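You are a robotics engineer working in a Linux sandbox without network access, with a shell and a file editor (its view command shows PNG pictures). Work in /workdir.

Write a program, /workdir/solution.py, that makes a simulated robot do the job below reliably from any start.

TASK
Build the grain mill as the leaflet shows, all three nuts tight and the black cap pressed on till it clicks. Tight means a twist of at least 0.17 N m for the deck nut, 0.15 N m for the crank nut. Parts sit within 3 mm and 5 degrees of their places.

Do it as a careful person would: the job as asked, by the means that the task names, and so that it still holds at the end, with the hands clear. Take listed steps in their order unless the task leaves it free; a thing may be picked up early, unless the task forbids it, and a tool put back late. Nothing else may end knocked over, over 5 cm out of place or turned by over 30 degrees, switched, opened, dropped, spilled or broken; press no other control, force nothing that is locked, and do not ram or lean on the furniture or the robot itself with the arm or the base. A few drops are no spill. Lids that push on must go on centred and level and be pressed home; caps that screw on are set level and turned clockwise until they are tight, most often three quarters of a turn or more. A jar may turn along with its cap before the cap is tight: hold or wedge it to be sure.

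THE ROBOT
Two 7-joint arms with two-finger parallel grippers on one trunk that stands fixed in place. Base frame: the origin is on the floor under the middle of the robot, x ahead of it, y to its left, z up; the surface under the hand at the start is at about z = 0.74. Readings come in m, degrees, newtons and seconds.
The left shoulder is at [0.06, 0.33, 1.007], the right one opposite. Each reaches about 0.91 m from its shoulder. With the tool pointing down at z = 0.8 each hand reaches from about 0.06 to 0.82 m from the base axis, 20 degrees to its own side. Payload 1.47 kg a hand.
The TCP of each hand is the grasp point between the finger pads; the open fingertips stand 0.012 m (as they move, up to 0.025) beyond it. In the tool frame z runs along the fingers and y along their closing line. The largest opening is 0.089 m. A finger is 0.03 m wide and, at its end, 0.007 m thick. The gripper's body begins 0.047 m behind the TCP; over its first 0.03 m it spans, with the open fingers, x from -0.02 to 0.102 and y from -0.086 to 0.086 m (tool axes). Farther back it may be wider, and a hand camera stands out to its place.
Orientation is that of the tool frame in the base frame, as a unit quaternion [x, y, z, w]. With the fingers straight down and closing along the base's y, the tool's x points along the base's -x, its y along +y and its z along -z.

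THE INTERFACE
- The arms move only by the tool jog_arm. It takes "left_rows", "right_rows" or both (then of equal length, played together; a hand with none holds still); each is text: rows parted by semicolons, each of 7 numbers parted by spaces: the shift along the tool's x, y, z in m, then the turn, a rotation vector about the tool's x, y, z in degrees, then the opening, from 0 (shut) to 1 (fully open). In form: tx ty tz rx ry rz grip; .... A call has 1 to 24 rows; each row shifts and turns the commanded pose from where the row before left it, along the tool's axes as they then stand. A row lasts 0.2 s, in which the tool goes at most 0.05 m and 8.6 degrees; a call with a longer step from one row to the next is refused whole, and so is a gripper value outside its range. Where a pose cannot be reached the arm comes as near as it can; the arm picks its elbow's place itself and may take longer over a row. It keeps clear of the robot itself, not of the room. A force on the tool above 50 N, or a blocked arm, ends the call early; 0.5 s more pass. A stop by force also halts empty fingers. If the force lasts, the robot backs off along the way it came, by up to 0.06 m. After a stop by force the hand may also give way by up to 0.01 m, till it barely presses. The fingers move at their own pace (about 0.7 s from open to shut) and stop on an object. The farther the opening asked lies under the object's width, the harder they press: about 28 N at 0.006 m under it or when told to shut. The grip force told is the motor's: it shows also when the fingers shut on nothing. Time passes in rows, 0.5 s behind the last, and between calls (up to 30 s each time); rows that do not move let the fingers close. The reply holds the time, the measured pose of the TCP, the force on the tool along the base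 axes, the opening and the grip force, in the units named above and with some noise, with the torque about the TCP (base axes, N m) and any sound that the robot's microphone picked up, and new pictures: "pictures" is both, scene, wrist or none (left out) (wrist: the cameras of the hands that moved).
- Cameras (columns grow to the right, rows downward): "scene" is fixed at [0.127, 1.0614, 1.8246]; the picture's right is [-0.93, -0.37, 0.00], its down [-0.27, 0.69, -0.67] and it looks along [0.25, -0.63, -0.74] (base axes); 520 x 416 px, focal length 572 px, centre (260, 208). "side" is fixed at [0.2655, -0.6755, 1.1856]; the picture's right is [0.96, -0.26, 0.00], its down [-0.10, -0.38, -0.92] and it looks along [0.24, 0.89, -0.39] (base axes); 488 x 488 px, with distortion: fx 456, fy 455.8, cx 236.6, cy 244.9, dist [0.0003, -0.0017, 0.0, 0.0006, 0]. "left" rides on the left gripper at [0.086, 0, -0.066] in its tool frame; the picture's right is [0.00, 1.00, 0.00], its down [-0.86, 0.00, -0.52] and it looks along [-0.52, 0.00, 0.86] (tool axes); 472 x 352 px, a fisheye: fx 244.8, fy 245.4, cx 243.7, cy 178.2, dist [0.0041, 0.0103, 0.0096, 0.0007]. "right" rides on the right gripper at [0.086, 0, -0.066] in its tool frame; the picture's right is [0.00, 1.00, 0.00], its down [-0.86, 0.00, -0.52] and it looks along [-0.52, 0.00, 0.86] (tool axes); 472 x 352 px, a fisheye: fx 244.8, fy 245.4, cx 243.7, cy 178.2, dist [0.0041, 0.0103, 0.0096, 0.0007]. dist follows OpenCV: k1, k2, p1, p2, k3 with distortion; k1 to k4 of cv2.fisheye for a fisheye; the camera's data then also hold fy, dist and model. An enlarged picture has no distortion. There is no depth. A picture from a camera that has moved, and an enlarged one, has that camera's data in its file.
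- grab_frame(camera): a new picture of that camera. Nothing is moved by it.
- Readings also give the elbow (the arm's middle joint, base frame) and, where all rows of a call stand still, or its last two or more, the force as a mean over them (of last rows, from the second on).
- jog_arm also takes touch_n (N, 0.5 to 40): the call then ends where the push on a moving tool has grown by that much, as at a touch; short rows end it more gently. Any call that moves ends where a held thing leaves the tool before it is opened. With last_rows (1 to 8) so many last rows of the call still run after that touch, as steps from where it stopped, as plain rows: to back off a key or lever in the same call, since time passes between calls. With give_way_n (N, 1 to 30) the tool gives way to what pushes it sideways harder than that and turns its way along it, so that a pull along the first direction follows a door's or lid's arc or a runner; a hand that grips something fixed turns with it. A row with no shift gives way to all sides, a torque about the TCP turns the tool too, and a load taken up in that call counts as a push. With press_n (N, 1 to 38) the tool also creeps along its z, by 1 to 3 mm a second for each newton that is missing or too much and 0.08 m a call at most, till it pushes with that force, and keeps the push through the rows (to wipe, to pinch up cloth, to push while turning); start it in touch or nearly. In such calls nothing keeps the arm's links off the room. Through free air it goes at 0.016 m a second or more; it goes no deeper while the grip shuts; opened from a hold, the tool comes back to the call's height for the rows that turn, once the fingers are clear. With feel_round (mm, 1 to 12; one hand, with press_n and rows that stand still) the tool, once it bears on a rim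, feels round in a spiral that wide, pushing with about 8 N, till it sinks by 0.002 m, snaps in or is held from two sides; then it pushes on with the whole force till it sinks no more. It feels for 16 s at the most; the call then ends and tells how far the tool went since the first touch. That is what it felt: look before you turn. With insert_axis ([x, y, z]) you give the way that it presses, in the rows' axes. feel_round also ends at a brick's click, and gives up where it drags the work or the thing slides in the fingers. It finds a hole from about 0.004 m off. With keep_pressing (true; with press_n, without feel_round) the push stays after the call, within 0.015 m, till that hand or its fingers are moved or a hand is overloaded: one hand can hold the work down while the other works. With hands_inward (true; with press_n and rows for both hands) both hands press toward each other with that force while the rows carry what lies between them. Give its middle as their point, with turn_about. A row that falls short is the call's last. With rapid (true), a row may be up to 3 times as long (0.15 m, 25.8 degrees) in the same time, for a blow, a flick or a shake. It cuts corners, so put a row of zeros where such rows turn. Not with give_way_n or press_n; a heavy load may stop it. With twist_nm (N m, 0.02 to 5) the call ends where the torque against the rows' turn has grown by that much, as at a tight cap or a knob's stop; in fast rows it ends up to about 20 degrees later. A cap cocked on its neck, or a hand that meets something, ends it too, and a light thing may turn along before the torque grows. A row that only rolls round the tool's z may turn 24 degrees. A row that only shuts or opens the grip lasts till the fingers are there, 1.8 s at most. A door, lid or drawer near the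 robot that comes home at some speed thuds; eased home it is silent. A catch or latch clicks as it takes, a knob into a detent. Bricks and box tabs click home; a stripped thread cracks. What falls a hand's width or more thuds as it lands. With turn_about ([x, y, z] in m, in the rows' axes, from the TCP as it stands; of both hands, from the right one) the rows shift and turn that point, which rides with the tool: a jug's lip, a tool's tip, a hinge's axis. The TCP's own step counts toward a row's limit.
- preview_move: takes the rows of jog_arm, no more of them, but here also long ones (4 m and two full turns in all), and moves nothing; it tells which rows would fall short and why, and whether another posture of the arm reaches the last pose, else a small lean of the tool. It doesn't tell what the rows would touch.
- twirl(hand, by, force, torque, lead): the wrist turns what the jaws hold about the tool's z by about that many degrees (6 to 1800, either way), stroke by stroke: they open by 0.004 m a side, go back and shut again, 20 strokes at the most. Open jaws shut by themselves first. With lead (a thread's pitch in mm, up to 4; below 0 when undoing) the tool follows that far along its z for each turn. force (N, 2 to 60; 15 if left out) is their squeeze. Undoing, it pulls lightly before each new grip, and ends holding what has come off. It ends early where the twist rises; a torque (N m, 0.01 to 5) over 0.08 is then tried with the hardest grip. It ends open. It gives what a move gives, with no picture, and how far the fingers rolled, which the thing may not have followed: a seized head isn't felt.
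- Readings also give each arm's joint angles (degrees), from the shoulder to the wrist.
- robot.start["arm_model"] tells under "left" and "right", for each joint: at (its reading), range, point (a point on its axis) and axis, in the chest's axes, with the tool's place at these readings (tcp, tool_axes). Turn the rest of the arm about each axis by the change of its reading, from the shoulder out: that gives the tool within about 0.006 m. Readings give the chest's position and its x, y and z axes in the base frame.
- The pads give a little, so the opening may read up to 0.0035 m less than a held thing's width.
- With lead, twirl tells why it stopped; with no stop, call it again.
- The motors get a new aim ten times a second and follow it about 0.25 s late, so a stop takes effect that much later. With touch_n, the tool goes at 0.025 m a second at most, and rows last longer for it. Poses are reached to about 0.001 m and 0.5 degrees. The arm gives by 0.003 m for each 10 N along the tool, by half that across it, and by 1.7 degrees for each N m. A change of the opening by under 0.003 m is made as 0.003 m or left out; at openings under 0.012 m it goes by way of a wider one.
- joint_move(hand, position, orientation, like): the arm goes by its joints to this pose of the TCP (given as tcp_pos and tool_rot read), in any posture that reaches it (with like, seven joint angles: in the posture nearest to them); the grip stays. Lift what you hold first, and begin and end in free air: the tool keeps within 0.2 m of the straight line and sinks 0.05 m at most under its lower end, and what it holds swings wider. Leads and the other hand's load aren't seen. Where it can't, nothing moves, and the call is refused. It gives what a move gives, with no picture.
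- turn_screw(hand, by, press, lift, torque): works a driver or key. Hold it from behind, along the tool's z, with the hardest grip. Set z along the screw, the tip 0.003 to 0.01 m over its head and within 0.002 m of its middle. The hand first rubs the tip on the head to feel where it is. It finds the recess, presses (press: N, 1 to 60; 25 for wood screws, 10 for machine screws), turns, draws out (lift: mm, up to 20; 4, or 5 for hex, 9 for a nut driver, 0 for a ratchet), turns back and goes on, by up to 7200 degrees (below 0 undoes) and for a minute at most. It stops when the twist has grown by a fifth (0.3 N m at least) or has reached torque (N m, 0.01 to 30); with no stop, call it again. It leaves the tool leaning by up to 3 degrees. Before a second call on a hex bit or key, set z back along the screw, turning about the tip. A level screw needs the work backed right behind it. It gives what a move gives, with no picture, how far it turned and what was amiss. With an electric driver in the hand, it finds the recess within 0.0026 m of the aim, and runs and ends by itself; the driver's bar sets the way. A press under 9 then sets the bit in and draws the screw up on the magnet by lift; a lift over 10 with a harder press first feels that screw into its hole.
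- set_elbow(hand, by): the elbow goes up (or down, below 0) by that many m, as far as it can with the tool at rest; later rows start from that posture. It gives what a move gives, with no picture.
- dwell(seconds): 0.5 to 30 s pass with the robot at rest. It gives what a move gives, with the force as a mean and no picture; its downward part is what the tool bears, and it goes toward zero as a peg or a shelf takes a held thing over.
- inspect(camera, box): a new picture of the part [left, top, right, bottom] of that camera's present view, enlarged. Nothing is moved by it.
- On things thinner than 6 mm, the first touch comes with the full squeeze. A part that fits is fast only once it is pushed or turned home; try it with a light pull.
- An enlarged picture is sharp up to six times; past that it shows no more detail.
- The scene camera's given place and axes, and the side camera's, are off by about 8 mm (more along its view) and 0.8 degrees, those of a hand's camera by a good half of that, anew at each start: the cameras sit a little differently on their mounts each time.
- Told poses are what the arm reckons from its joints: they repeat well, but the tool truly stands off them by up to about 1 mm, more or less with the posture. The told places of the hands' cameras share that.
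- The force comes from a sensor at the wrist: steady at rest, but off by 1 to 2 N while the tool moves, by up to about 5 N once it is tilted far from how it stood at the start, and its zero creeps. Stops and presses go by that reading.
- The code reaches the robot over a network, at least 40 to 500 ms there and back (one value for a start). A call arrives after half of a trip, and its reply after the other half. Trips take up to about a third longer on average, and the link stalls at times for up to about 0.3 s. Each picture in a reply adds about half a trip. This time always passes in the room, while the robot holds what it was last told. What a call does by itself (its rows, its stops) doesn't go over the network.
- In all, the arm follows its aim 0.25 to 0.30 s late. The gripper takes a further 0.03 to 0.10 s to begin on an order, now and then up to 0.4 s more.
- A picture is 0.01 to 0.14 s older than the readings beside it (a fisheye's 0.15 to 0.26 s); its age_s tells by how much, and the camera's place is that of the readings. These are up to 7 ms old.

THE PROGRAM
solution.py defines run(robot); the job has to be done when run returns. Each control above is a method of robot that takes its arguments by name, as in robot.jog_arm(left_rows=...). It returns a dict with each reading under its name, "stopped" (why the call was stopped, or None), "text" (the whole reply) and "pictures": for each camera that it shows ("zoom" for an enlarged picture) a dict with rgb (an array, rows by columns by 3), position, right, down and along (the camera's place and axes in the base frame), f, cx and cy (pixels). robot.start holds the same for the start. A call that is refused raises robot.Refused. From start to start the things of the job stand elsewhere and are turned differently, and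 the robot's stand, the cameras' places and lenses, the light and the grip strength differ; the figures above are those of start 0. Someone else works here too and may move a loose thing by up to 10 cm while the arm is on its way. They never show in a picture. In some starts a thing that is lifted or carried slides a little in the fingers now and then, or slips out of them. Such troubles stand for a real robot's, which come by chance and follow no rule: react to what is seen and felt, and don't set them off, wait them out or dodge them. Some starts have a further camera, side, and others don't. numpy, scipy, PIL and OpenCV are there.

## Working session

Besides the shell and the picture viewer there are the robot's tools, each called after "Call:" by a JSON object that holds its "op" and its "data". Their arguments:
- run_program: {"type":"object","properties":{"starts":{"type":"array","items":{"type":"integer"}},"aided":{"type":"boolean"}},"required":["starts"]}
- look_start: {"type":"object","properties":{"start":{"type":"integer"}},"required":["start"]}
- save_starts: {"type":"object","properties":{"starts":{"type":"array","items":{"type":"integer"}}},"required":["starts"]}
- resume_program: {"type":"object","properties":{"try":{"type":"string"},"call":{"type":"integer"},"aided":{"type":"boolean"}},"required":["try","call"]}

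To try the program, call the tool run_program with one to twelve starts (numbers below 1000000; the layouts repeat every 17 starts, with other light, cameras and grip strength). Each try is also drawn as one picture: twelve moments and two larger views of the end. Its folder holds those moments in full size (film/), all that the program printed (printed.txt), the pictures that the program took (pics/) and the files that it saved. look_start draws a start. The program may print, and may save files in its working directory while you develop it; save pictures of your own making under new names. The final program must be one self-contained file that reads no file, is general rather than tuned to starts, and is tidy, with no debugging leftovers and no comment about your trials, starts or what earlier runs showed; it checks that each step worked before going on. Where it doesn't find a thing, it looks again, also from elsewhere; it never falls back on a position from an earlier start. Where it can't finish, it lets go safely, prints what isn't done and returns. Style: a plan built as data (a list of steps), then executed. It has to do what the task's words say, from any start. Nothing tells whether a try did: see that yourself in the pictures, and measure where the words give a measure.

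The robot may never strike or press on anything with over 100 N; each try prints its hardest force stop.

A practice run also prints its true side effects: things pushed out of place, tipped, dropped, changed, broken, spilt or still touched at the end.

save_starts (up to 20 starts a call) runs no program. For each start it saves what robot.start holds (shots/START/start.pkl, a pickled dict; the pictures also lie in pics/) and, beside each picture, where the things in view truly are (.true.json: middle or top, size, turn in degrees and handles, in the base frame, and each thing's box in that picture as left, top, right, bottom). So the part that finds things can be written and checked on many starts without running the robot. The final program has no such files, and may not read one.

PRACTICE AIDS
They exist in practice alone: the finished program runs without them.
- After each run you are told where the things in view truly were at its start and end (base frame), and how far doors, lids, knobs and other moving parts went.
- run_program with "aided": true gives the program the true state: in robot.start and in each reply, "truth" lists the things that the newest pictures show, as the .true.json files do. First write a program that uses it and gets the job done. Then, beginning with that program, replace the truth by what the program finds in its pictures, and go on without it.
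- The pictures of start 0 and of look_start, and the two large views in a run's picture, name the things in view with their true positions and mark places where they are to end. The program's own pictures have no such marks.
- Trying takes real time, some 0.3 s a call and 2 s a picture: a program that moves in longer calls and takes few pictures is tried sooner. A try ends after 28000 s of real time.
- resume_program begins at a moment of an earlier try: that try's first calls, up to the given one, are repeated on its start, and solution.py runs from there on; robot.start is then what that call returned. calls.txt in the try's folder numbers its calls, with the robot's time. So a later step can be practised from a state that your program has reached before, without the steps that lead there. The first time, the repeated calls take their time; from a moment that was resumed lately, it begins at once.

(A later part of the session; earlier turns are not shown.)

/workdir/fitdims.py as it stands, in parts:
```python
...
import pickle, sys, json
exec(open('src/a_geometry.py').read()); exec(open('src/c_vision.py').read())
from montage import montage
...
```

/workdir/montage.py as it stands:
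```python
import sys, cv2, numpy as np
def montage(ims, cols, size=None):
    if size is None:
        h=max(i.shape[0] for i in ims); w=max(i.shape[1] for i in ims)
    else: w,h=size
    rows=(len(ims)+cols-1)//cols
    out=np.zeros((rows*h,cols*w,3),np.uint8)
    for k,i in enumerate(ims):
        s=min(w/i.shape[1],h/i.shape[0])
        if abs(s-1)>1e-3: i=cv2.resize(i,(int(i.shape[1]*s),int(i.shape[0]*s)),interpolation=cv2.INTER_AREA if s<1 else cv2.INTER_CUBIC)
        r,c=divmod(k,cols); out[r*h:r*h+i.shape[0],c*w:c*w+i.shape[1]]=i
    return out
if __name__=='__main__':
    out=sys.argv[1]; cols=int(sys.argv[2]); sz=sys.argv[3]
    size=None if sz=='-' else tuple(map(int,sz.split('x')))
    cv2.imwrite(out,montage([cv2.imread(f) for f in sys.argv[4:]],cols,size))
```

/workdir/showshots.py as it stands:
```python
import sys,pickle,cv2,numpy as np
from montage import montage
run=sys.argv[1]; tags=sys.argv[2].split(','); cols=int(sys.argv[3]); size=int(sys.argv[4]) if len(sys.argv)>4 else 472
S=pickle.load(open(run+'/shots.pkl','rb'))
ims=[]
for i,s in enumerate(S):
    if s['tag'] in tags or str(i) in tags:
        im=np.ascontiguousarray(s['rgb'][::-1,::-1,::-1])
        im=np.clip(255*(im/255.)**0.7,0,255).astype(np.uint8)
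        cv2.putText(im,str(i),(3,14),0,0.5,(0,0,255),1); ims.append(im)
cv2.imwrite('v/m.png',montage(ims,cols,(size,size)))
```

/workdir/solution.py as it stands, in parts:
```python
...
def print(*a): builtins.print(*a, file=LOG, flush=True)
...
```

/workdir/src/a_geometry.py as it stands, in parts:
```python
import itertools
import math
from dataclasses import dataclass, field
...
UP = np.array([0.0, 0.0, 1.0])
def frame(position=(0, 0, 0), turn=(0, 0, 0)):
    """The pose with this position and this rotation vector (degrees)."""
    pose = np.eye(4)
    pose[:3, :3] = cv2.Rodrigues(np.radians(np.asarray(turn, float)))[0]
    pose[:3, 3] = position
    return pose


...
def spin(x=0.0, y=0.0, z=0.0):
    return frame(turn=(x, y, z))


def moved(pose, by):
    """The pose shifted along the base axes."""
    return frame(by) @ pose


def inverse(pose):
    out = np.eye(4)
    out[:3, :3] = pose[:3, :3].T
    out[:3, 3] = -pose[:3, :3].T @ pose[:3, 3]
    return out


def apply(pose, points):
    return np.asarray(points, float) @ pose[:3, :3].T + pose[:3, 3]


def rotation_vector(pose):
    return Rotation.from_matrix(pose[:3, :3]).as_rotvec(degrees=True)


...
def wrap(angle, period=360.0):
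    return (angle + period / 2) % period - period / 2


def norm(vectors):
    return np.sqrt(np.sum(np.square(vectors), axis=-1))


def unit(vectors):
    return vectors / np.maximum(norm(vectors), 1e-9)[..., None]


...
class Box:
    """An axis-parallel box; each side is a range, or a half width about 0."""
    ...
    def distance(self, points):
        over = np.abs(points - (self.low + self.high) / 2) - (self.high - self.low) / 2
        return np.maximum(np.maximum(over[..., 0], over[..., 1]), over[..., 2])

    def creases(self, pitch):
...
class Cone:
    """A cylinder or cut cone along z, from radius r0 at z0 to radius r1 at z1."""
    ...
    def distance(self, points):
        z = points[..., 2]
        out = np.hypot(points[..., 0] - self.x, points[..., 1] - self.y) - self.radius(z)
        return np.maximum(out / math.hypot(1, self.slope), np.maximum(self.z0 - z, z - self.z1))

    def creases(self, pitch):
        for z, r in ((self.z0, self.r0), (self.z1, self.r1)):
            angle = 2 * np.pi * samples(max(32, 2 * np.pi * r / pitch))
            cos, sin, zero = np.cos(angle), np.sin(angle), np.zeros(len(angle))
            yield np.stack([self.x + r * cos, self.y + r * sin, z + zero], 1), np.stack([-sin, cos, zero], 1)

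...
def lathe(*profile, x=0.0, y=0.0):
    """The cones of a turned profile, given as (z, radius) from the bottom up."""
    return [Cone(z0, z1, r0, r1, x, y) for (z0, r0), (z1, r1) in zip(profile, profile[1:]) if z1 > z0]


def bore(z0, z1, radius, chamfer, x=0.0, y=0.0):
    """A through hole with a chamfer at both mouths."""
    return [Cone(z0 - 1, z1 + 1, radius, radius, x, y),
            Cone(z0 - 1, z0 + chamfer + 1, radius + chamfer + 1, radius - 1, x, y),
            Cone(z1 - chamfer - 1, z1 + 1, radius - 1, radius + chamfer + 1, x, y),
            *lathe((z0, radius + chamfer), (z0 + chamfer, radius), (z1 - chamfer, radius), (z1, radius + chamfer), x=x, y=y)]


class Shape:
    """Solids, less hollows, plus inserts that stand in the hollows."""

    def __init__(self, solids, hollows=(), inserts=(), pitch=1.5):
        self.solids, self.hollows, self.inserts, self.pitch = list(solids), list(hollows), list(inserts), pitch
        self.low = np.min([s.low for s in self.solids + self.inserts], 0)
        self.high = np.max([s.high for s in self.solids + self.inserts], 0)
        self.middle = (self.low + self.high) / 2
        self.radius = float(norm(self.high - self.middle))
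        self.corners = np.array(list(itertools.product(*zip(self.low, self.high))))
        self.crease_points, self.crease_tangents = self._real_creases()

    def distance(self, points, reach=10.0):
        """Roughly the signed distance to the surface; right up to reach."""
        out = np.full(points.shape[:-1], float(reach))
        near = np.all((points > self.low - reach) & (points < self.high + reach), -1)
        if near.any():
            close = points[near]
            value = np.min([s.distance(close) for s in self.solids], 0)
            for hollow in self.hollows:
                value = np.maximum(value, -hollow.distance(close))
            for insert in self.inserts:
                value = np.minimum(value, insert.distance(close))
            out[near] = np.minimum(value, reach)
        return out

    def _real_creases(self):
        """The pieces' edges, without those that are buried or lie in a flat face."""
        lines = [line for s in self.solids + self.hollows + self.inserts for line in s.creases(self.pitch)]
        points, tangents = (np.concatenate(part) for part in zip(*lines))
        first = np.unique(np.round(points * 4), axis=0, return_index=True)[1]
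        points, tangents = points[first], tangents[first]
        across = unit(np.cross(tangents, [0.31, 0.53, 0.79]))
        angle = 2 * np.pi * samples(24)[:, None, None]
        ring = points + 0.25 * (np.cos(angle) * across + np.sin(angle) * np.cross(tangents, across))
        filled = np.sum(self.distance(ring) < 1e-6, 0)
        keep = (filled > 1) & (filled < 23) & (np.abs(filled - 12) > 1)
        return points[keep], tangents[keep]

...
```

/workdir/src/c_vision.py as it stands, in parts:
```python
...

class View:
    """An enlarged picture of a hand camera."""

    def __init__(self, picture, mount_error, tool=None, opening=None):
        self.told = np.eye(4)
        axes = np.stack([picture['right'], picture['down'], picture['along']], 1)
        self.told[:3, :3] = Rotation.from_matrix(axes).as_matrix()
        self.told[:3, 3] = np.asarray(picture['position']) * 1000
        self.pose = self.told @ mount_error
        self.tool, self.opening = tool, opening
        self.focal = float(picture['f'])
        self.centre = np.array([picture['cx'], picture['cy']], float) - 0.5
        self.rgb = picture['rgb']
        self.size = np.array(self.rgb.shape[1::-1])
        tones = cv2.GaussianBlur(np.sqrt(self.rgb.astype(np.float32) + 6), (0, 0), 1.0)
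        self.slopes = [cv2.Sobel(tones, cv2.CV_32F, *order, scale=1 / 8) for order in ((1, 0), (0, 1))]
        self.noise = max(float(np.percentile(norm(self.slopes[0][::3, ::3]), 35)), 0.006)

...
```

Call:
{"op": "run_program", "data": {"starts": [1]}}

```text
start 1: the program ran to its end; ended at 90 s after 78 calls; force stops 0; side effects: none; picture: runs/008_start1/film.png
truly, at the start (base frame, m): mill base middle [0.605, -0.032, 0.798], turned -4.0 degrees; notched side panel middle [0.637, 0.358, 0.783], turned -80.0 degrees; plain back panel middle [0.673, 0.364, 0.783], turned -80.0 degrees; notched side panel middle [0.708, 0.37, 0.783], turned -80.0 degrees; meal drawer middle [0.63, 0.237, 0.776], turned -11.0 degrees; spindle bridge middle [0.407, 0.094, 0.75], turned 137.0 degrees; square spindle middle [0.737, -0.138, 0.806], turned -73.0 degrees; gap ring middle [0.468, -0.053, 0.743], turned 95.0 degrees; cone burr middle [0.365, -0.241, 0.75], turned 157.0 degrees; bearing sleeve middle [0.548, 0.159, 0.765], turned -174.0 degrees; mill deck middle [0.394, 0.248, 0.746], turned 2.0 degrees; ring burr middle [0.62, -0.29, 0.753], turned 9.0 degrees; copper hopper middle [0.748, -0.255, 0.762], turned -180.0 degrees; mill crank middle [0.618, -0.153, 0.766], turned 4.0 degrees; crank grip middle [0.529, -0.164, 0.755], turned 8.0 degrees; deck nut middle [0.689, 0.125, 0.746], turned 89.0 degrees
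truly, at the end (base frame, m): mill base middle [0.605, -0.032, 0.798], turned -4.0 degrees; notched side panel middle [0.637, 0.358, 0.783], turned -80.0 degrees; plain back panel middle [0.673, 0.364, 0.783], turned -80.0 degrees; notched side panel middle [0.708, 0.37, 0.783], turned -80.0 degrees; meal drawer middle [0.63, 0.237, 0.776], turned -11.0 degrees; spindle bridge middle [0.407, 0.094, 0.75], turned 137.0 degrees; square spindle middle [0.737, -0.138, 0.806], turned -73.0 degrees; gap ring middle [0.468, -0.053, 0.743], turned 95.0 degrees; cone burr middle [0.365, -0.241, 0.75], turned 157.0 degrees; bearing sleeve middle [0.548, 0.159, 0.765], turned -174.0 degrees; mill deck middle [0.394, 0.248, 0.746], turned 2.0 degrees; ring burr middle [0.62, -0.29, 0.753], turned 9.0 degrees; copper hopper middle [0.748, -0.255, 0.762], turned -180.0 degrees; mill crank middle [0.618, -0.153, 0.766], turned 4.0 degrees; crank grip middle [0.529, -0.164, 0.755], turned 8.0 degrees; deck nut middle [0.689, 0.125, 0.746], turned 89.0 degrees
```

```bash
cd /workdir && cat runs/008_start1/log.txt | grep -v '^left_\|^chest'
```

```text
left home 3.6 [-15.2, -6.2, -4.3, 105.2, -0.4, 81.3, 0.8] [-0.3  0.3  0. ]
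right home 7.1 [2.2, -11.3, -1.9, 110.4, -0.5, 81.1, 0.5] [-0.1  0.   0. ]
at [-0.1 -0.3  0.4] [-0.1  -0.06  0.  ] [ 0.   0.  -0.1] 11.3
[20.4, 8.9, 12.0, 137.6, -3.5, 33.7, -24.8]
0.5 ax0 out [-0.7 -0.4  0.2] [-0.1  -0.06  0.  ] [ 0.  -0.1 -0.1] 12.1
      back [-0.2 -0.3  0.3] [-0.1  -0.06  0.  ] [-0.1 -0.1 -0.1] 12.9
0.5 ax1 out [-0.2 -0.8  0.3] [-0.1  -0.06  0.  ] [ 0.  -0.1 -0.1] 13.7
      back [-0.2 -0.3  0.3] [-0.1  -0.06  0.  ] [ 0.  -0.1 -0.1] 14.5
1.0 ax0 out [ 0.4 -0.1  0.2] [-0.1  -0.06  0.  ] [ 0.   0.1 -0.3] 15.3
      back [-0.4 -0.2  0. ] [-0.1  -0.06  0.  ] [-0.1  0.1  0. ] 16.1
1.0 ax1 out [-0.3  0.5  0.2] [-0.1  -0.06  0.  ] [ 0.  -0.1 -0.1] 16.9
      back [ 0.  -0.3  0. ] [-0.1  -0.06  0.  ] [-0.2  0.   0. ] 17.8
1.5 ax0 out [ 0.  -0.1  0.1] [-0.1  -0.06  0.  ] [-0.1  0.  -0.2] 18.6
      back [-0.3 -0.3  0. ] [-0.1  -0.06  0.  ] [-0.1 -0.1 -0.3] 19.4
1.5 ax1 out [-0.1  0.4  0.4] [-0.1  -0.06  0.  ] [-0.1  0.   0. ] 20.2
      back [0.3 0.2 0.2] [-0.1  -0.06  0.  ] [-0.2 -0.2 -0.1] 21.0
2 ax0 out [-0.5  0.   0.3] [-0.1  -0.06  0.  ] [-0.3 -0.1 -0.1] 21.8
      back [-0.1  0.3  0.1] [-0.1  -0.06  0.  ] [-0.3 -0.1 -0.1] 22.6
2 ax1 out [-0.1  0.   0.3] [-0.1  -0.06  0.  ] [-0.1 -0.2 -0.2] 23.4
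      back [0.1 0.3 0.2] [-0.1  -0.06  0.  ] [-0.2  0.  -0.1] 24.2
3 ax0 out [0.1 0.  0.4] [-0.1  -0.06  0.  ] [-0.2  0.1 -0.2] 25.0
      back [0.  0.1 0.1] [-0.1  -0.06  0.  ] [ 0.1 -0.2  0. ] 25.8
3 ax1 out [-0.2  0.5  0.2] [-0.1  -0.06  0.  ] [-0.1 -0.1  0.1] 26.6
      back [-0.1  0.1  0. ] [-0.1  -0.06 -0.1 ] [-0.1 -0.1 -0.2] 27.4
5 ax0 out [ 0.  -0.7  0.2] [-0.1  -0.06  0.  ] [-0.1 -0.1 -0.3] 28.2
      back [-0.7  0.3  0.1] [-0.1  -0.06  0.  ] [ 0.2 -0.1 -0.2] 29.0
5 ax1 out [-0.2  0.4  0.4] [-0.1  -0.06  0.  ] [ 0.  -0.2 -0.1] 29.9
      back [-0.5 -0.1  0. ] [-0.1  -0.06 -0.1 ] [-0.2 -0.1  0. ] 30.6
via up 0.0 [-0.3  0.   0.5] [-0.1  -0.06  0.  ] [ 0.  -0.2 -0.1] 31.7
via up 0.2 [-0.5  0.   0. ] [-0.1  -0.06  0.  ] [ 0.  -0.2  0. ] 32.7
via up 0.4 [-0.5  0.1  0.4] [-0.1  -0.06  0.  ] [ 0.  -0.1 -0.1] 33.7
via up 0.6 [-0.4 -0.1 -0.4] [-0.1  -0.06  0.  ] [ 0.1 -0.1 -0.1] 34.7
via up 0.8 [0.9 0.2 0.4] [-0.1  -0.06  0.  ] [ 0.1  0.  -0.1] 35.7
via up 1.0 [ 0.2 -0.5  0.3] [-0.1  -0.06  0.  ] [-0.1  0.   0.2] 36.7
via up 1.2 [ 0.2 -0.4  0.2] [-0.1  -0.06  0.  ] [ 0.  -0.2  0. ] 37.7
via up 1.4 [ 0.3 -0.1  0.1] [-0.1  -0.06  0.  ] [-0.1 -0.2  0. ] 38.7
rot via up 0.0 [-0.2 -0.4 -0.1] [-0.1  -0.06  0.  ] [-0.1 -0.1 -0.1] 39.7
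rot via up 0.2 [0.2 0.2 0.5] [-0.1  -0.06  0.2 ] [-0.2 -0.1  0. ] 40.7
rot via up 0.4 [0.3 0.3 0.6] [-0.1  -0.06 -0.11] [ 0.  -0.2 -0.4] 41.7
rot via up 0.6 [0.2 0.3 0.5] [-0.1  -0.06  0.09] [-0.1 -0.2  0.2] 42.7
rot via up 0.8 [0.2 0.3 0.4] [-0.1  -0.06  0.29] [ 0.   0.  -0.2] 43.7
rot via up 1.0 [0.5 0.5 0.4] [ 0.06 -0.1  -0.02] [ 0.2  0.1 -0.1] 44.7
slow down [-0.2 -0.2  0.5] [-0.1  -0.06  0.  ] [ 0.  -0.1  0. ] 47.4
slow down [-0.3 -0.3  0. ] [-0.1  -0.06  0.  ] [-0.3 -0.1 -0.1] 50.0
slow down [-0.2  0.1  0.8] [-0.1  -0.06  0.  ] [0.  0.1 0. ] 52.6
right STOP stopped in row 4 (right hand): the force on the tool changed by as much as was asked; the commanded pose now lies on the row's line, as far along as the tool got [] [20.6, 14.4, 11.4, 137.9, -6.1, 28.0, -22.9]
touch 5 3 [  0.   -0.1 -34.5] [-0.1  -0.06  0.  ] [-0.3 -0.2  0.5] 55.1
clock: 55.1
right_tcp_pos: [0.42, -0.1001, 0.7655]
right_tool_rot: [0.866, 0.5, 0.0, 0.001]
right_contact_force: [-0.3, -0.2, 0.5]
right_ft_torque: [0.01, -0.01, 0.01]
right_gripper_width: 0.0103
right_gripper_force: 0.0
right_joint angles: [20.6, 14.4, 11.4, 137.9, -6.1, 28.0, -22.9]
right_elbow: [0.1712, -0.277, 1.2781]
right joints allow a turn about the tool's z of: [250.0, -190.0]
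stopped in row 4 (right hand): the force on the tool changed by as much as was asked; the commanded pose now lies on the row's line, as far along as the tool got
  dwell [  0.   -0.1 -34.5] [-0.1  -0.06  0.  ] [-0.1  0.1  0.2] 56.1
  zero row [  0.   -0.1 -34.5] [-0.1  -0.06  0.  ] [-0.1  0.   0.2] 56.9
  up 5 [ 0.  -0.2  0.1] [ 0.16 -0.04  0.  ] [ 0.1 -0.1 -0.1] 57.7
right STOP stopped in row 5 (right hand): the force on the tool changed by as much as was asked; the commanded pose now lies on the row's line, as far along as the tool got [] [20.6, 14.4, 11.4, 138.0, -6.1, 28.0, -22.9]
touch 2 3 [  0.   -0.2 -34.5] [-0.1  -0.06  0.  ] [-0.1 -0.2  0.1] 60.6
  dwell [  0.   -0.2 -34.5] [-0.1  -0.06  0.  ] [ 0.  -0.2  0.1] 61.7
  zero row [  0.   -0.2 -34.5] [-0.1  -0.06  0.  ] [ 0.  -0.2 -0.1] 62.5
  up 5 [0.3 0.5 0. ] [0. 0. 0.] [-0.3 -0.3 -0.1] 63.3
right STOP stopped in row 9 (right hand): the force on the tool changed by as much as was asked; the commanded pose now lies on the row's line, as far along as the tool got [] [20.2, 14.5, 11.7, 137.7, -5.4, 28.3, -23.7]
touch 1 3 [  0.7   0.1 -34.6] [0.24 0.27 0.  ] [0.1 0.1 0.3] 66.8
  dwell [  0.7   0.1 -34.6] [0.24 0.27 0.  ] [0.1 0.  0.3] 67.9
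  zero row [  0.7   0.1 -34.6] [0.24 0.27 0.  ] [0.1 0.  0.2] 68.7
  up 5 [-0.1  0.   0.1] [0. 0. 0.] [ 0.   0.  -0.3] 69.5
right STOP stopped in row 8 (right hand): the force on the tool changed by as much as was asked; the commanded pose now lies on the row's line, as far along as the tool got [] [20.6, 14.3, 11.5, 138.0, -6.2, 28.0, -22.8]
touch 1 1.5 [ -0.4   0.4 -34.6] [ 0.06 -0.1   0.  ] [ 0.1 -0.1  0. ] 72.9
  dwell [ -0.4   0.3 -34.6] [-0.1  -0.06  0.  ] [-0.1 -0.2 -0.1] 74.0
  zero row [ -0.4   0.4 -34.6] [ 0.06 -0.1   0.  ] [ 0.  -0.3 -0.1] 74.8
  up 5 [-0.2  0.  -0.4] [0. 0. 0.] [ 0.  -0.1 -0.1] 75.6
push [-1.3  0.   0.1] [-0.41  0.08 -0.16] [-2.6 -0.5  0.8] 80.8
push [-1.8 -0.2  0.3] [-0.41 -0.08 -0.16] [-3.3 -0.2  1.3] 81.7
push [-1.6  0.   0.2] [-0.32 -0.16 -0.08] [-3.1 -0.1  0.3] 82.5
push [-1.8  0.   0.2] [-0.4   0.08 -0.08] [-4.6  0.   0.7] 83.3
push [-2.3  0.2  0.7] [-0.41  0.08 -0.16] [-8.  -1.6  4.7] 84.1
push [-4.2  0.5  1. ] [-0.41  0.08 -0.16] [-10.1  -1.5   6.4] 84.9
push [-5.9  0.7  1.5] [-0.32  0.32 -0.08] [-11.9  -1.9   5.6] 85.7
push [-7.8  0.7  1.6] [-0.32  0.49  0.  ] [-16.6  -3.    8. ] 86.5
```

```bash
cd /workdir
python3 - <<'EOF'
s=open('src/a_geometry.py').read()
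old=s[s.index('def bore('):s.index('class Shape:')]
new='''def bore(z0, z1, radius, chamfer=0.0, x=0.0, y=0.0):
    """A round hole right through, with a chamfer at both mouths."""
    mouth = radius + chamfer
    return [Cone(z0 - 9, z1 + 9, radius, radius, x, y),
            *lathe((z0, mouth), (z0 + chamfer, radius), (z1 - chamfer, radius), (z1, mouth), x=x, y=y)]


def square_hole(z0, z1, half):
    return [Box(half, half, (z0 - 9, z1 + 9)), Box(half, half, (z0, z1))]


'''
s=s.replace(old,new)
s=s.replace("""        self.crease_points, self.crease_tangents = self._real_creases()
""","""        self.crease_points, self.crease_tangents = self._real_creases()
        self.sparse = self.crease_points[np.unique(np.round(self.crease_points / 3), axis=0, return_index=True)[1]]
""")
s=s.replace("import itertools\n","import functools\nimport itertools\n")
s+='''

def clearance(body, others, reach=12.0):
    """The least gap between a body and others, all given as (shape, pose); reach at the most."""
    shape, pose = body
    least = reach
    for other, other_pose in others:
        between = inverse(pose) @ other_pose
        box = apply(between, other.corners)
        if np.all(box.min(0) < shape.high + reach) and np.all(box.max(0) > shape.low - reach):
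            least = min(least, shape.distance(apply(between, other.sparse), reach).min(),
                        other.distance(apply(inverse(between), shape.sparse), reach).min())
    return least
'''
open('src/a_geometry.py','w').write(s)
EOF
cat > src/b_parts.py <<'EOF'


# ----------------------------------------------------------------------------
# The kit and the gripper, in millimetres. A part's origin is in its underside.
# ----------------------------------------------------------------------------

def base_shape():
    """Plate, grooved posts and studs; the drawer's side is -y."""
    z = (17, 93)
    solids = [Box(74.7, 74.7, (0, 17))]
    for s in (-1, 1):
        inner, groove, outer = (38.1 * s, 43.6 * s), (43.6 * s, 52.5 * s), (52.5 * s, 58 * s)
        solids += [Box(inner, (-58, -38.1), z), Box(groove, (-58, -43.6), z), Box(outer, (-58, -38.1), z),
                   Box(inner, (38.1, 43.6), z), Box(outer, (38.1, 43.6), z),
                   Box((43.6 * s, 58 * s), (43.6, 52.5), z), Box((38.1 * s, 58 * s), (52.5, 58), z),
                   *lathe((93, 3), (116, 3), (117, 2), x=48 * s, y=48 * s)]
    return Shape(solids, pitch=2.0)


def panel_boxes(notched, y=0.0, z=0.0):
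    faces = (y - 3.9, y + 3.9)
    if not notched:
        return [Box(42.8, faces, (z, z + 73.8))]
    return [Box(8.55, faces, (z, z + 38.4))] + [Box((8.55 * s, 42.8 * s), faces, (z, z + 73.8)) for s in (-1, 1)]


def bridge_shape():
    solids = [Cone(0, 19.9, 11)]
    for s in (-1, 1):
        solids += [Box((8.5 * s, 43.3 * s), 10.55, (0, 11.5)), Box((43.3 * s, 51.7 * s), 7.55, (3.9, 11.5))]
    return Shape(solids, [Cone(2, 29, 4.3), Cone(18.9, 19.9, 4.3, 5.3)], pitch=1.2)


def hopper_shape():
    hub = [Cone(36, 44, 13.5)]
    bowl = Shape(lathe((0, 20), (7.2, 20), (36.2, 47), (44, 47)),
                 lathe((-9, 17.2), (0, 17.2), (7.2, 17.2), (36.2, 43.5), (44, 43.5), (53, 43.5)),
                 hub + [Box((12 * s, 45 * s), 4, (39, 44)) for s in (-1, 1)], bore(36, 44, 9.35, 1.0))
    return bowl


def nut_shape(height, radius):
    return Shape([Cone(0, height, radius), Cone(1.2, height - 1.2, radius + 0.3)], bore(0, height, 3.4, 0.65), pitch=0.7)


SHAPES = {
    'base': base_shape(),
    'plain panel': Shape(panel_boxes(False)),
    'notched panel': Shape(panel_boxes(True)),
    'drawer': Shape([Box(36.5, (-41, -33.3), (0, 71.8)), Box(36, (-33.3, 56.7), (0, 29.4)), Box(5, (-56.3, -41), (19, 29))],
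                    [Box(31.2, (-33.3, 52), (3.7, 29.4)), Box(31.2, (-33.3, 52), (3.7, 40))]),
    'bridge': bridge_shape(),
    'spindle': Shape([Cone(0, 18, 4), Cone(18, 21, 8), Box(3.88, 3.88, (21, 109.5)),
                      *lathe((109.5, 2.9), (121, 2.9), (122, 2))], pitch=1.0),
    'gap ring': Shape([Cone(0, 7, 10.5)], bore(0, 7, 6.08, 0.7), pitch=0.7),
    'cone burr': Shape([Cone(0, 21, 17.5, 11.05)], square_hole(0, 21, 4.45), pitch=0.7),
    'deck': Shape([Box(59.9, 59.9, (0, 11.9))],
                  bore(0, 11.9, 24.4) + bore(0, 11.9, 3.55, x=48, y=48) + bore(0, 11.9, 3.55, x=-48, y=-48)),
    'ring burr': Shape(lathe((0, 23.45), (18, 23.45), (18, 29), (27, 29)),
                       lathe((-9, 18.8), (0, 18.8), (12, 16.8), (18, 16.8), (18, 21), (26, 21), (27, 22), (36, 22)),
                       pitch=1.0),
    'deck nut': nut_shape(12, 10.95),
    'hopper': hopper_shape(),
    'sleeve': Shape([Cone(0, 50, 8.95)], bore(0, 50, 6.03, 0.7), pitch=0.8),
    'crank': Shape([Cone(0, 12, 11.2), Box((9, 66), 5.85, (1.8, 9.8)), Cone(0, 12, 8.9, x=72.3),
                    *lathe((12, 3.47), (51.3, 3.47), (52, 2.8), x=72.3)], square_hole(0, 12, 4.45), pitch=1.0),
    'crank nut': nut_shape(11, 12.45),
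    'crank grip': Shape(lathe((0, 9), (8, 12.5), (22, 12.5), (30, 9)), bore(0, 30, 3.8, 0.8), pitch=0.8),
    'cap': Shape(lathe((0, 8), (11, 8), (14, 5)), pitch=0.6),
    'rack': Shape([Box(34.8, (y0, y1), (0, 19.2)) for y0, y1 in ((-52, -40.5), (-31.5, -4.5), (4.5, 31.5), (40.5, 52))]
                  + [Box(34.8, 52, (0, 6))]),
    'stand': Shape([Cone(0, 20, 24)], pitch=1.0),
    'rest': Shape([Box(53.2, (29.1, 38.7), (0, 11.7)), Box(53.2, (-38.7, -29.1), (0, 11.7)), Box((38.3, 50.4), 29.1, (0, 4))]),
}

FULL_OPENING = 89.0
PAD_HALF_WIDTH = 16.0


def finger_reach(opening):
    """How far the fingertips stand beyond the TCP: they swing on 55 mm links."""
    return math.sqrt(55 ** 2 - (35.5 - (FULL_OPENING - opening) / 2) ** 2) - 29.7


@functools.lru_cache(maxsize=None)
def finger_shape(opening):
    tip, face = finger_reach(opening), opening / 2
    solids = []
    for s in (-1, 1):
        def across(y0, y1):
            return (face + y0) * s, (face + y1) * s
        solids += [Box(PAD_HALF_WIDTH, across(0, 6.8), (tip - 41.5, tip)),
                   Box(9.5, across(6.8, 12.3), (tip - 41.5, tip - 7.5)),
                   Box(14, across(2.5, 19), (tip - 62, tip - 41.5)),
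                   Box(11, across(19, 33), (tip - 72, tip - 47)),
                   Box(8, (45 * s, (62 + 0.3 * opening) * s), (tip - 100, tip - 57)),
                   Box(15, (12 * s, (face + 14) * s), (-52, tip - 56))]
    return Shape(solids, pitch=3.0)


HAND_BODY = Shape([Box(25, 51, (-80, -47)), Box(32, 49, (-115, -80)), Box(39, 44, (-160, -115)), Box(50, 50, (-270, -160)),
                   Box((-57, -32), 17, (-124, -81)), Box((74, 110), 14, (-94, -58)),
                   Box((55, 84), 7, (-113, -82)), Box((32, 55), 7, (-132, -102))], pitch=4.0)


def hand_bodies(tool, opening):
    return [(finger_shape(round(opening)), tool), (HAND_BODY, tool)]
EOF
python3 - <<'EOF'
s=open('/workdir/src/a_geometry.py').read()
s=s.replace('''    """Solids, less hollows, plus inserts that stand in the hollows."""

    def __init__(self, solids, hollows=(), inserts=(), pitch=1.5):
        self.solids, self.hollows, self.inserts, self.pitch = list(solids), list(hollows), list(inserts), pitch
''','''    """Solids less hollows, plus inserts that stand in the hollows, less holes through it all."""

    def __init__(self, solids, hollows=(), inserts=(), holes=(), pitch=1.5):
        self.solids, self.hollows, self.inserts, self.holes = map(list, (solids, hollows, inserts, holes))
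        self.pitch = pitch
''')
s=s.replace('''            out[near] = np.minimum(value, reach)''','''            for hole in self.holes:
                value = np.maximum(value, -hole.distance(close))
            out[near] = np.minimum(value, reach)''')
s=s.replace("lines = [line for s in self.solids + self.hollows + self.inserts for line in s.creases(self.pitch)]","pieces = self.solids + self.hollows + self.inserts + self.holes\n        lines = [line for piece in pieces for line in piece.creases(self.pitch)]")
open('/workdir/src/a_geometry.py','w').write(s)
s=open('/workdir/src/b_parts.py').read()
s=s.replace("""    hub = [Cone(36, 44, 13.5)]
    bowl = Shape(""","""    return Shape(""").replace("hub + [Box","[Cone(36, 44, 13.5)] + [Box").replace("    return bowl\n","")
open('/workdir/src/b_parts.py','w').write(s)
EOF
cat > src/e_arm.py <<'EOF'


# ----------------------------------------------------------------------------
# One arm: reach, moves and pictures
# ----------------------------------------------------------------------------

UPPER_ARM, FOREARM, WRIST_OFFSET, WRIST_TO_TCP = 297.7, 351.2, 76.0, 247.0
ROWS_A_CALL = 24


class Trouble(Exception):
    """A step did not go as it should."""


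def tool_pose(position, bearing, lean=0.0):
    """Fingers down, the camera toward the bearing, and the fingertips swung that way by the lean."""
    return frame(position, (0, 0, bearing)) @ spin(y=-lean) @ spin(x=180)


def bearing_of(tool):
    return math.degrees(math.atan2(tool[0, 1], -tool[1, 1]))


class Arm:
    def __init__(self, robot, side):
        self.robot, self.side = robot, side
        self.outward = 1 if side == 'left' else -1
        start = robot.start
        self.shoulder = 1000 * (np.array(start['chest position']) + start['arm_model'][side]['point'][0])
        self.lens = start['pictures'][side]
        self.note(start)
        self.aim, self.opening = self.pose, FULL_OPENING
        self.mount = inverse(self.pose) @ told_pose(self.lens)
        self.mount_error = np.eye(4)

    def note(self, reply):
        """Takes over this arm's readings."""
        self.reply = reply
        self.pose = frame(1000 * np.array(reply[f'{self.side}_tcp_pos']))
        self.pose[:3, :3] = Rotation.from_quat(reply[f'{self.side}_tool_rot']).as_matrix()
        self.force = np.array(reply[f'{self.side}_contact_force'])
        self.torque = np.array(reply[f'{self.side}_ft_torque'])
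        self.width = 1000 * reply[f'{self.side}_gripper_width']
        self.joints = reply[f'{self.side}_joint angles']

    # Reach

    def azimuth(self, pose):
        x, y, _ = pose[:3, 3] - self.shoulder
        return math.degrees(math.atan2(y, x))

    def posture(self, tools):
        """Wrist distance and joint angles with the elbow up, for a stack of tool poses."""
        along = tools[..., :3, 2]
        foot = tools[..., :3, 3] - WRIST_TO_TCP * along - self.shoulder
        offset = unit(foot * [1, 1, 0])
        for _ in range(6):
            wrist = foot - WRIST_OFFSET * offset
            span = norm(wrist)
            level = unit(wrist * [1, 1, 0])
            rise = np.arcsin(wrist[..., 2] / span)
            bend_low = np.arccos(np.clip((span ** 2 + FOREARM ** 2 - UPPER_ARM ** 2) / (2 * span * FOREARM), -1, 1))
            bend_high = np.arccos(np.clip((span ** 2 - FOREARM ** 2 + UPPER_ARM ** 2) / (2 * span * UPPER_ARM), -1, 1))
            pitch = (rise - bend_low - math.radians(12.75))[..., None]
            forearm, above = level * np.cos(pitch) + UP * np.sin(pitch), UP * np.cos(pitch) - level * np.sin(pitch)
            offset = unit(forearm - along * np.sum(forearm * along, -1, keepdims=True))
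        mirror = -self.outward
        joints = np.degrees([
            mirror * np.arctan2(level[..., 1], level[..., 0]),
            math.radians(79.84) - rise - bend_high,
            0 * span,
            math.radians(157.1) - bend_low - bend_high,
            mirror * np.arctan2(np.sum(along * np.cross(UP, level), -1), -np.sum(along * above, -1)),
            np.arccos(np.clip(np.sum(forearm * along, -1), -1, 1)),
            mirror * np.arctan2(-np.sum(offset * tools[..., :3, 1], -1), np.sum(offset * tools[..., :3, 0], -1))])
        return span, joints

    def strain(self, tools):
        """0 for poses that suit the arm, more near its limits, and infinite beyond them."""
        span, joints = self.posture(np.asarray(tools))
        slack = np.array([(644 - span) / 45, (span - 200) / 100, (165 - np.abs(joints[6])) / 30,
                          (joints[5] - 12) / 25, (115 - np.abs(joints[4])) / 60])
        return np.where(slack.min(0) < 0, np.inf, np.sum(np.maximum(1 - slack, 0) ** 2, 0))

    # Moves

    def line(self, start, end, step=45.0, turn=8.0):
        """Poses along a straight move; the wrist rolls the way that keeps it within its range."""
        first, last = (self.azimuth(p) + wrap(bearing_of(p) - self.azimuth(p)) for p in (start, end))
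        unturned = spin(z=-first) @ start
        rest = rotation_vector(inverse(unturned) @ spin(z=-last) @ end)
        way = end[:3, 3] - start[:3, 3]
        count = max(1, math.ceil(norm(way) / step), math.ceil((abs(last - first) + norm(rest)) / turn))
        poses = []
        for part in np.arange(1, count + 1) / count:
            pose = spin(z=first + part * (last - first)) @ unturned @ frame(turn=part * rest)
            pose[:3, 3] = start[:3, 3] + part * way
            poses.append(pose)
        return poses

    def rows(self, poses, openings):
        steps = [inverse(a) @ b for a, b in zip([self.aim] + poses, poses)]
        return '; '.join(' '.join(f'{v:.6f}' for v in (*s[:3, 3] / 1000, *rotation_vector(s), o / FULL_OPENING))
                         for s, o in zip(steps, openings))

    def follow(self, poses, openings=None, **options):
        """Jogs through the poses. Returns why it stopped early, or None."""
        openings = openings or [self.opening] * len(poses)
        for first in range(0, len(poses), ROWS_A_CALL):
            part = slice(first, first + ROWS_A_CALL)
            reply = self.robot.jog_arm(**{f'{self.side}_rows': self.rows(poses[part], openings[part])}, **options)
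            self.note(reply)
            self.aim, self.opening = poses[part][-1], openings[part][-1]
            reason = reply['stopped'] or next((key for key in reply if 'out of reach' in key), None)
            if reason:
                self.aim = self.pose
                return reason
        return None

    def move(self, *targets, step=45.0, **options):
        poses = []
        for start, end in zip((self.aim,) + targets, targets):
            poses += self.line(start, end, step)
        return self.follow(poses, **options)

    def jaws(self, opening):
        self.follow([self.aim], [float(np.clip(opening, 0, FULL_OPENING))])

    def wait(self, seconds=0.5):
        self.note(self.robot.dwell(seconds=seconds))

    def unwind(self, target):
        """Goes to the pose by its joints, into the plain elbow-up posture."""
        self.note(self.robot.joint_move(hand=self.side, position=list(target[:3, 3] / 1000),
                                        orientation=list(Rotation.from_matrix(target[:3, :3]).as_quat()),
                                        like=[float(j) for j in self.posture(target)[1]]))
        self.aim = target

    # Pictures

    def camera_pose(self, tool):
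        return tool @ self.mount @ self.mount_error

    def fisheye_pixels(self, points):
        rays = apply(inverse(self.camera_pose(self.pose)), points)
        off = np.hypot(rays[:, 0], rays[:, 1])
        angle = np.arctan2(off, rays[:, 2])
        bent = angle * (1 + sum(k * angle ** (2 * i + 2) for i, k in enumerate(self.lens['dist'])))
        return rays[:, :2] * (bent / np.maximum(off, 1e-9))[:, None] * [self.lens['f'], self.lens['fy']] \
            + [self.lens['cx'], self.lens['cy']]

    def picture(self, points, most=300):
        """An enlarged picture that takes in these points."""
        pixels = self.fisheye_pixels(points)
        size = np.array(self.lens['rgb'].shape[1::-1])
        low, high = np.clip(pixels.min(0), 0, size), np.clip(pixels.max(0), 0, size)
        side = int(np.clip((high - low).max() + 12, 78, most))
        corner = np.clip((low + high - side) / 2, 0, size - side).astype(int)
        reply = self.robot.inspect(camera=self.side, box=[int(v) for v in (*corner, *(corner + side))])
        view = View(reply['pictures']['zoom'], self.mount_error, opening=self.width)
        view.tool = view.told @ inverse(self.mount)
        return view

    def pose_to_see(self, point, bearing, lean, distance, above=5.0):
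        """The tool pose that has the point at this distance, so many degrees off the lens axis, away from the fingers."""
        tool = tool_pose((0, 0, 0), bearing, lean)
        ray = distance * np.array([0, -math.sin(math.radians(above)), math.cos(math.radians(above))])
        return moved(tool, np.asarray(point) - apply(tool @ self.mount, ray))
EOF
python3 - <<'EOF'
s=open('/workdir/src/c_vision.py').read()
s=s.replace('''class View:
    """An enlarged picture of a hand camera."""
''','''def told_pose(picture):
    pose = frame(1000 * np.asarray(picture['position']))
    pose[:3, :3] = Rotation.from_matrix(np.stack([picture[axis] for axis in ('right', 'down', 'along')], 1)).as_matrix()
    return pose


class View:
    """An enlarged picture of a hand camera."""
''')
old=s[s.index("        self.told = np.eye(4)"):s.index("        self.pose = self.told @")]
s=s.replace(old,"        self.told = told_pose(picture)\n")
open('/workdir/src/c_vision.py','w').write(s)
EOF
cat > dev.py <<'EOF'
# development aids (not in the final program)
import builtins, pickle, time, os
LOG = open('log.txt', 'w')
def log(*a):
    builtins.print(*[np.round(x, 2) if isinstance(x, (np.ndarray, float)) else x for x in a], file=LOG, flush=True)
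np.set_printoptions(suppress=True, linewidth=200)
SHOTS = []
_view_init = View.__init__
def _keep(self, picture, *a, **k):
    _view_init(self, picture, *a, **k); self.raw = picture
View.__init__ = _keep
def keep(view, tag, arm):
    d = dict(view.raw); d.update(tag=tag, hand=arm.side, tool=view.tool, width=view.opening, mount=arm.mount); SHOTS.append(d)
EOF
cat > exp1.py <<'EOF'
def run(robot):
    arms = [Arm(robot, s) for s in ('left', 'right')]
    base = next(np.array(t['centre']) * 1000 for t in robot.start['truth'] if t['name'] == 'mill base')
    park = lambda a: tool_pose((430, 480 * a.outward, 1090), 0, 5)
    for a in arms:
        a.unwind(park(a)); log(a.side, a.joints, a.posture(a.aim)[1])
    for a in arms:
        ys = (490, 200) if a.outward > 0 else (-380, -90)
        for x, y in ((430, ys[0]), (730, ys[0]), (730, ys[1]), (430, ys[1])):
            T = a.pose_to_see((x, y, 740), 0, 5 if x < 500 else 30, 450, 12)
            r = a.move(T, T); log(a.side, r, T[:3, 3], a.joints, a.posture(a.aim)[1], a.strain(T))
            ang = np.radians(np.arange(0, 360, 90)); cam = a.camera_pose(a.pose)
            c = apply(inverse(cam), (x, y, 740)); pts = apply(cam, c + 200 * np.stack([np.cos(ang), np.sin(ang), 0 * ang], 1))
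            keep(a.picture(pts), 'survey', a)
        centre = base + [0, 0, 0]
        az = a.azimuth(frame(centre))
        for b, l in ((-110, 0), (-50, 30), (0, 5), (50, 30), (110, 0)):
            c = [(a.strain(T) + abs(db) / 40 + abs(dl) / 15 + abs(ab - 8) / 20, T) for db in (-30, -15, 0, 15, 30) for dl in (-20, -10, 0, 10, 20, 30) for ab in (0, 8, 16)
                 for T in [a.pose_to_see(centre, az + b + db, l + dl, 270, ab)] if T[2, 3] > 920]
            cost, T = min(c, key=lambda x: x[0])
            r = a.move(T, T); log(a.side, r, T[:3, 3], a.joints, a.posture(a.aim)[1], a.strain(T), cost)
            keep(a.picture(centre + np.array([(x, y, z) for x in (-75, 75) for y in (-75, 75) for z in (-50, 40)])), 'cal', a)
        a.move(moved(a.aim, (-80, 0, 60)), park(a))
    pickle.dump(SHOTS, open('shots.pkl', 'wb'))
EOF
cat src/a_geometry.py src/b_parts.py src/c_vision.py src/e_arm.py dev.py exp1.py > solution.py; time python3 -c "import solution"
```

```text
real	0m0.591s
user	0m0.607s
sys	0m0.090s
```

Call:
{"op": "run_program", "data": {"starts": [10], "aided": true}}

```text
start 10: the program ran to its end; ended at 66 s after 40 calls; force stops 0; side effects: none; picture: runs/009_start10/film.png
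truly, at the start (base frame, m): mill base middle [0.665, -0.008, 0.798], turned -90.0 degrees; notched side panel middle [0.751, 0.322, 0.783], turned -82.0 degrees; plain back panel middle [0.787, 0.327, 0.783], turned -82.0 degrees; notched side panel middle [0.823, 0.332, 0.783], turned -82.0 degrees; meal drawer middle [0.743, 0.158, 0.776], turned 23.0 degrees; spindle bridge middle [0.502, 0.057, 0.75], turned 34.0 degrees; square spindle middle [0.782, -0.19, 0.806], turned -81.0 degrees; gap ring middle [0.458, -0.066, 0.743], turned -112.0 degrees; cone burr middle [0.592, 0.159, 0.75], turned -136.0 degrees; bearing sleeve middle [0.786, -0.01, 0.765], turned 67.0 degrees; mill deck middle [0.432, 0.19, 0.746], turned 178.0 degrees; ring burr middle [0.578, -0.142, 0.753], turned 57.0 degrees; copper hopper middle [0.683, -0.159, 0.762], turned 89.0 degrees; mill crank middle [0.681, -0.337, 0.766], turned 45.0 degrees; crank grip middle [0.446, -0.253, 0.755], turned -168.0 degrees; deck nut middle [0.523, -0.049, 0.746], turned 173.0 degrees
truly, at the end (base frame, m): mill base middle [0.665, -0.008, 0.798], turned -90.0 degrees; notched side panel middle [0.751, 0.322, 0.783], turned -82.0 degrees; plain back panel middle [0.787, 0.327, 0.783], turned -82.0 degrees; notched side panel middle [0.823, 0.332, 0.783], turned -82.0 degrees; meal drawer middle [0.743, 0.158, 0.776], turned 23.0 degrees; spindle bridge middle [0.502, 0.057, 0.75], turned 34.0 degrees; square spindle middle [0.782, -0.19, 0.806], turned -81.0 degrees; gap ring middle [0.458, -0.066, 0.743], turned -112.0 degrees; cone burr middle [0.592, 0.159, 0.75], turned -136.0 degrees; bearing sleeve middle [0.786, -0.01, 0.765], turned 67.0 degrees; mill deck middle [0.432, 0.19,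 0.746], turned 178.0 degrees; ring burr middle [0.578, -0.142, 0.753], turned 57.0 degrees; copper hopper middle [0.683, -0.159, 0.762], turned 89.0 degrees; mill crank middle [0.681, -0.337, 0.766], turned 45.0 degrees; crank grip middle [0.446, -0.253, 0.755], turned -168.0 degrees; deck nut middle [0.523, -0.049, 0.746], turned 173.0 degrees
```

```bash
cd /workdir; cat runs/009_start10/log.txt; python3 showshots.py runs/009_start10 survey,cal 6 300
```

```text
left [-25.2, -19.1, 1.7, 117.1, 2.5, 77.5, -24.0] [-23.21 -19.14   0.    62.86   2.02  77.4  -23.57]
right [-25.2, -19.2, 1.7, 117.3, 2.7, 77.2, -23.8] [-23.21 -19.14   0.    62.86   2.02  77.4  -23.57]
left None [ 459.09  490.4  1103.28] [-24.9, -13.0, 1.8, 109.3, 2.3, 79.1, -23.5] [-22.95 -12.98   0.    70.66   1.98  79.03 -23.25] 0.0
left None [ 602.84  490.4  1081.54] [-21.3, -3.7, 2.0, 113.2, 14.4, 43.0, -27.5] [-19.21  -3.76   0.    66.78  14.02  42.79 -27.17] 0.0
left None [ 602.84  200.4  1081.54] [-9.9, -6.3, 24.6, 115.6, -7.3, 41.2, 19.4] [ 15.67  -5.59   0.    64.59 -11.72  41.69  22.46] 0.0
left None [ 459.09  200.4  1103.28] [-9.6, -17.0, 23.9, 111.6, 5.6, 79.0, 12.9] [ 18.89 -15.1    0.    68.64  -1.65  78.99  19.14] 0.0
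left None [625.39 -42.87 963.33] [19.4, 52.2, 33.8, 45.1, -25.9, 88.3, -96.8] [  33.41   48.07    0.    132.97   -0.     84.89 -105.79] 0.63 1.03
left None [651.56  65.37 965.68] [-17.1, 31.1, 42.5, 91.8, 7.3, 49.2, -64.8] [ 16.5   24.96   0.    89.47  33.05  54.56 -79.86] 0.0 0.0
left None [636.25   8.75 990.68] [15.9, 36.3, 21.1, 65.9, -12.9, 74.8, 6.2] [ 29.14  35.11   0.   114.6    0.    74.49  -0.05] 0.02 0.42
left None [595.08 -33.98 965.68] [37.0, 25.0, 6.1, 90.5, -36.1, 55.5, 81.6] [ 41.83  24.77   0.    89.18 -33.08  54.45  79.87] 0.0 0.0
left None [672.93  44.17 963.33] [23.3, 48.2, 3.7, 46.8, -2.7, 85.1, 107.0] [ 25.    47.63   0.   132.2   -0.    84.57 105.81] 0.6 1.0
right None [ 457.84 -381.93 1102.57] [-20.2, -19.3, 10.1, 115.0, 4.2, 78.9, -10.9] [ -7.83 -18.81   0.    65.13   0.69  78.98  -7.94] 0.0
right None [ 602.   -381.93 1080.37] [-18.1, -8.7, 11.1, 119.0, 7.7, 40.2, -11.3] [-6.38 -8.67  0.   60.78  4.99 39.7  -9.38] 0.0
right None [ 602.    -91.93 1080.37] [-5.5, 2.9, 34.0, 105.6, -21.0, 47.0, 39.0] [ 27.63   2.21   0.    74.   -18.73  46.24  37.58] 0.0
right None [ 457.84  -91.93 1102.57] [-3.6, -7.8, 33.0, 102.9, 1.9, 79.0, 29.1] [32.24 -6.23  0.   77.43 -2.71 79.43 32.64] 0.0
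right None [670.5  -59.34 962.73] [11.7, 46.2, 24.2, 53.4, -17.2, 83.4, 112.9] [ 23.91  44.13   0.   126.14   0.    82.   105.89] 0.35 0.75
right None [594.52  18.55 964.54] [18.3, 25.7, 28.2, 92.2, -46.5, 59.9, 87.3] [ 40.77  23.07   0.    86.54 -33.46  53.72  80.61] 0.0 0.0
right None [635.47 -25.72 989.93] [2.5, 38.3, 40.4, 68.7, -25.1, 76.2, 12.4] [ 27.87  32.69   0.   110.64   0.01  72.94  -0.16] 0.0 0.4
right None [651.09 -82.02 964.54] [-34.6, 42.4, 66.0, 93.6, -16.3, 49.5, -50.9] [ 15.1   23.68   0.    87.46  33.36  54.05 -80.58] 0.0 0.0
right None [627.79  27.79 962.73] [10.1, 54.8, 52.7, 49.0, -40.4, 90.4, -90.8] [  32.22   45.4     0.    128.3     0.     82.88 -105.81] 0.43 0.83
```

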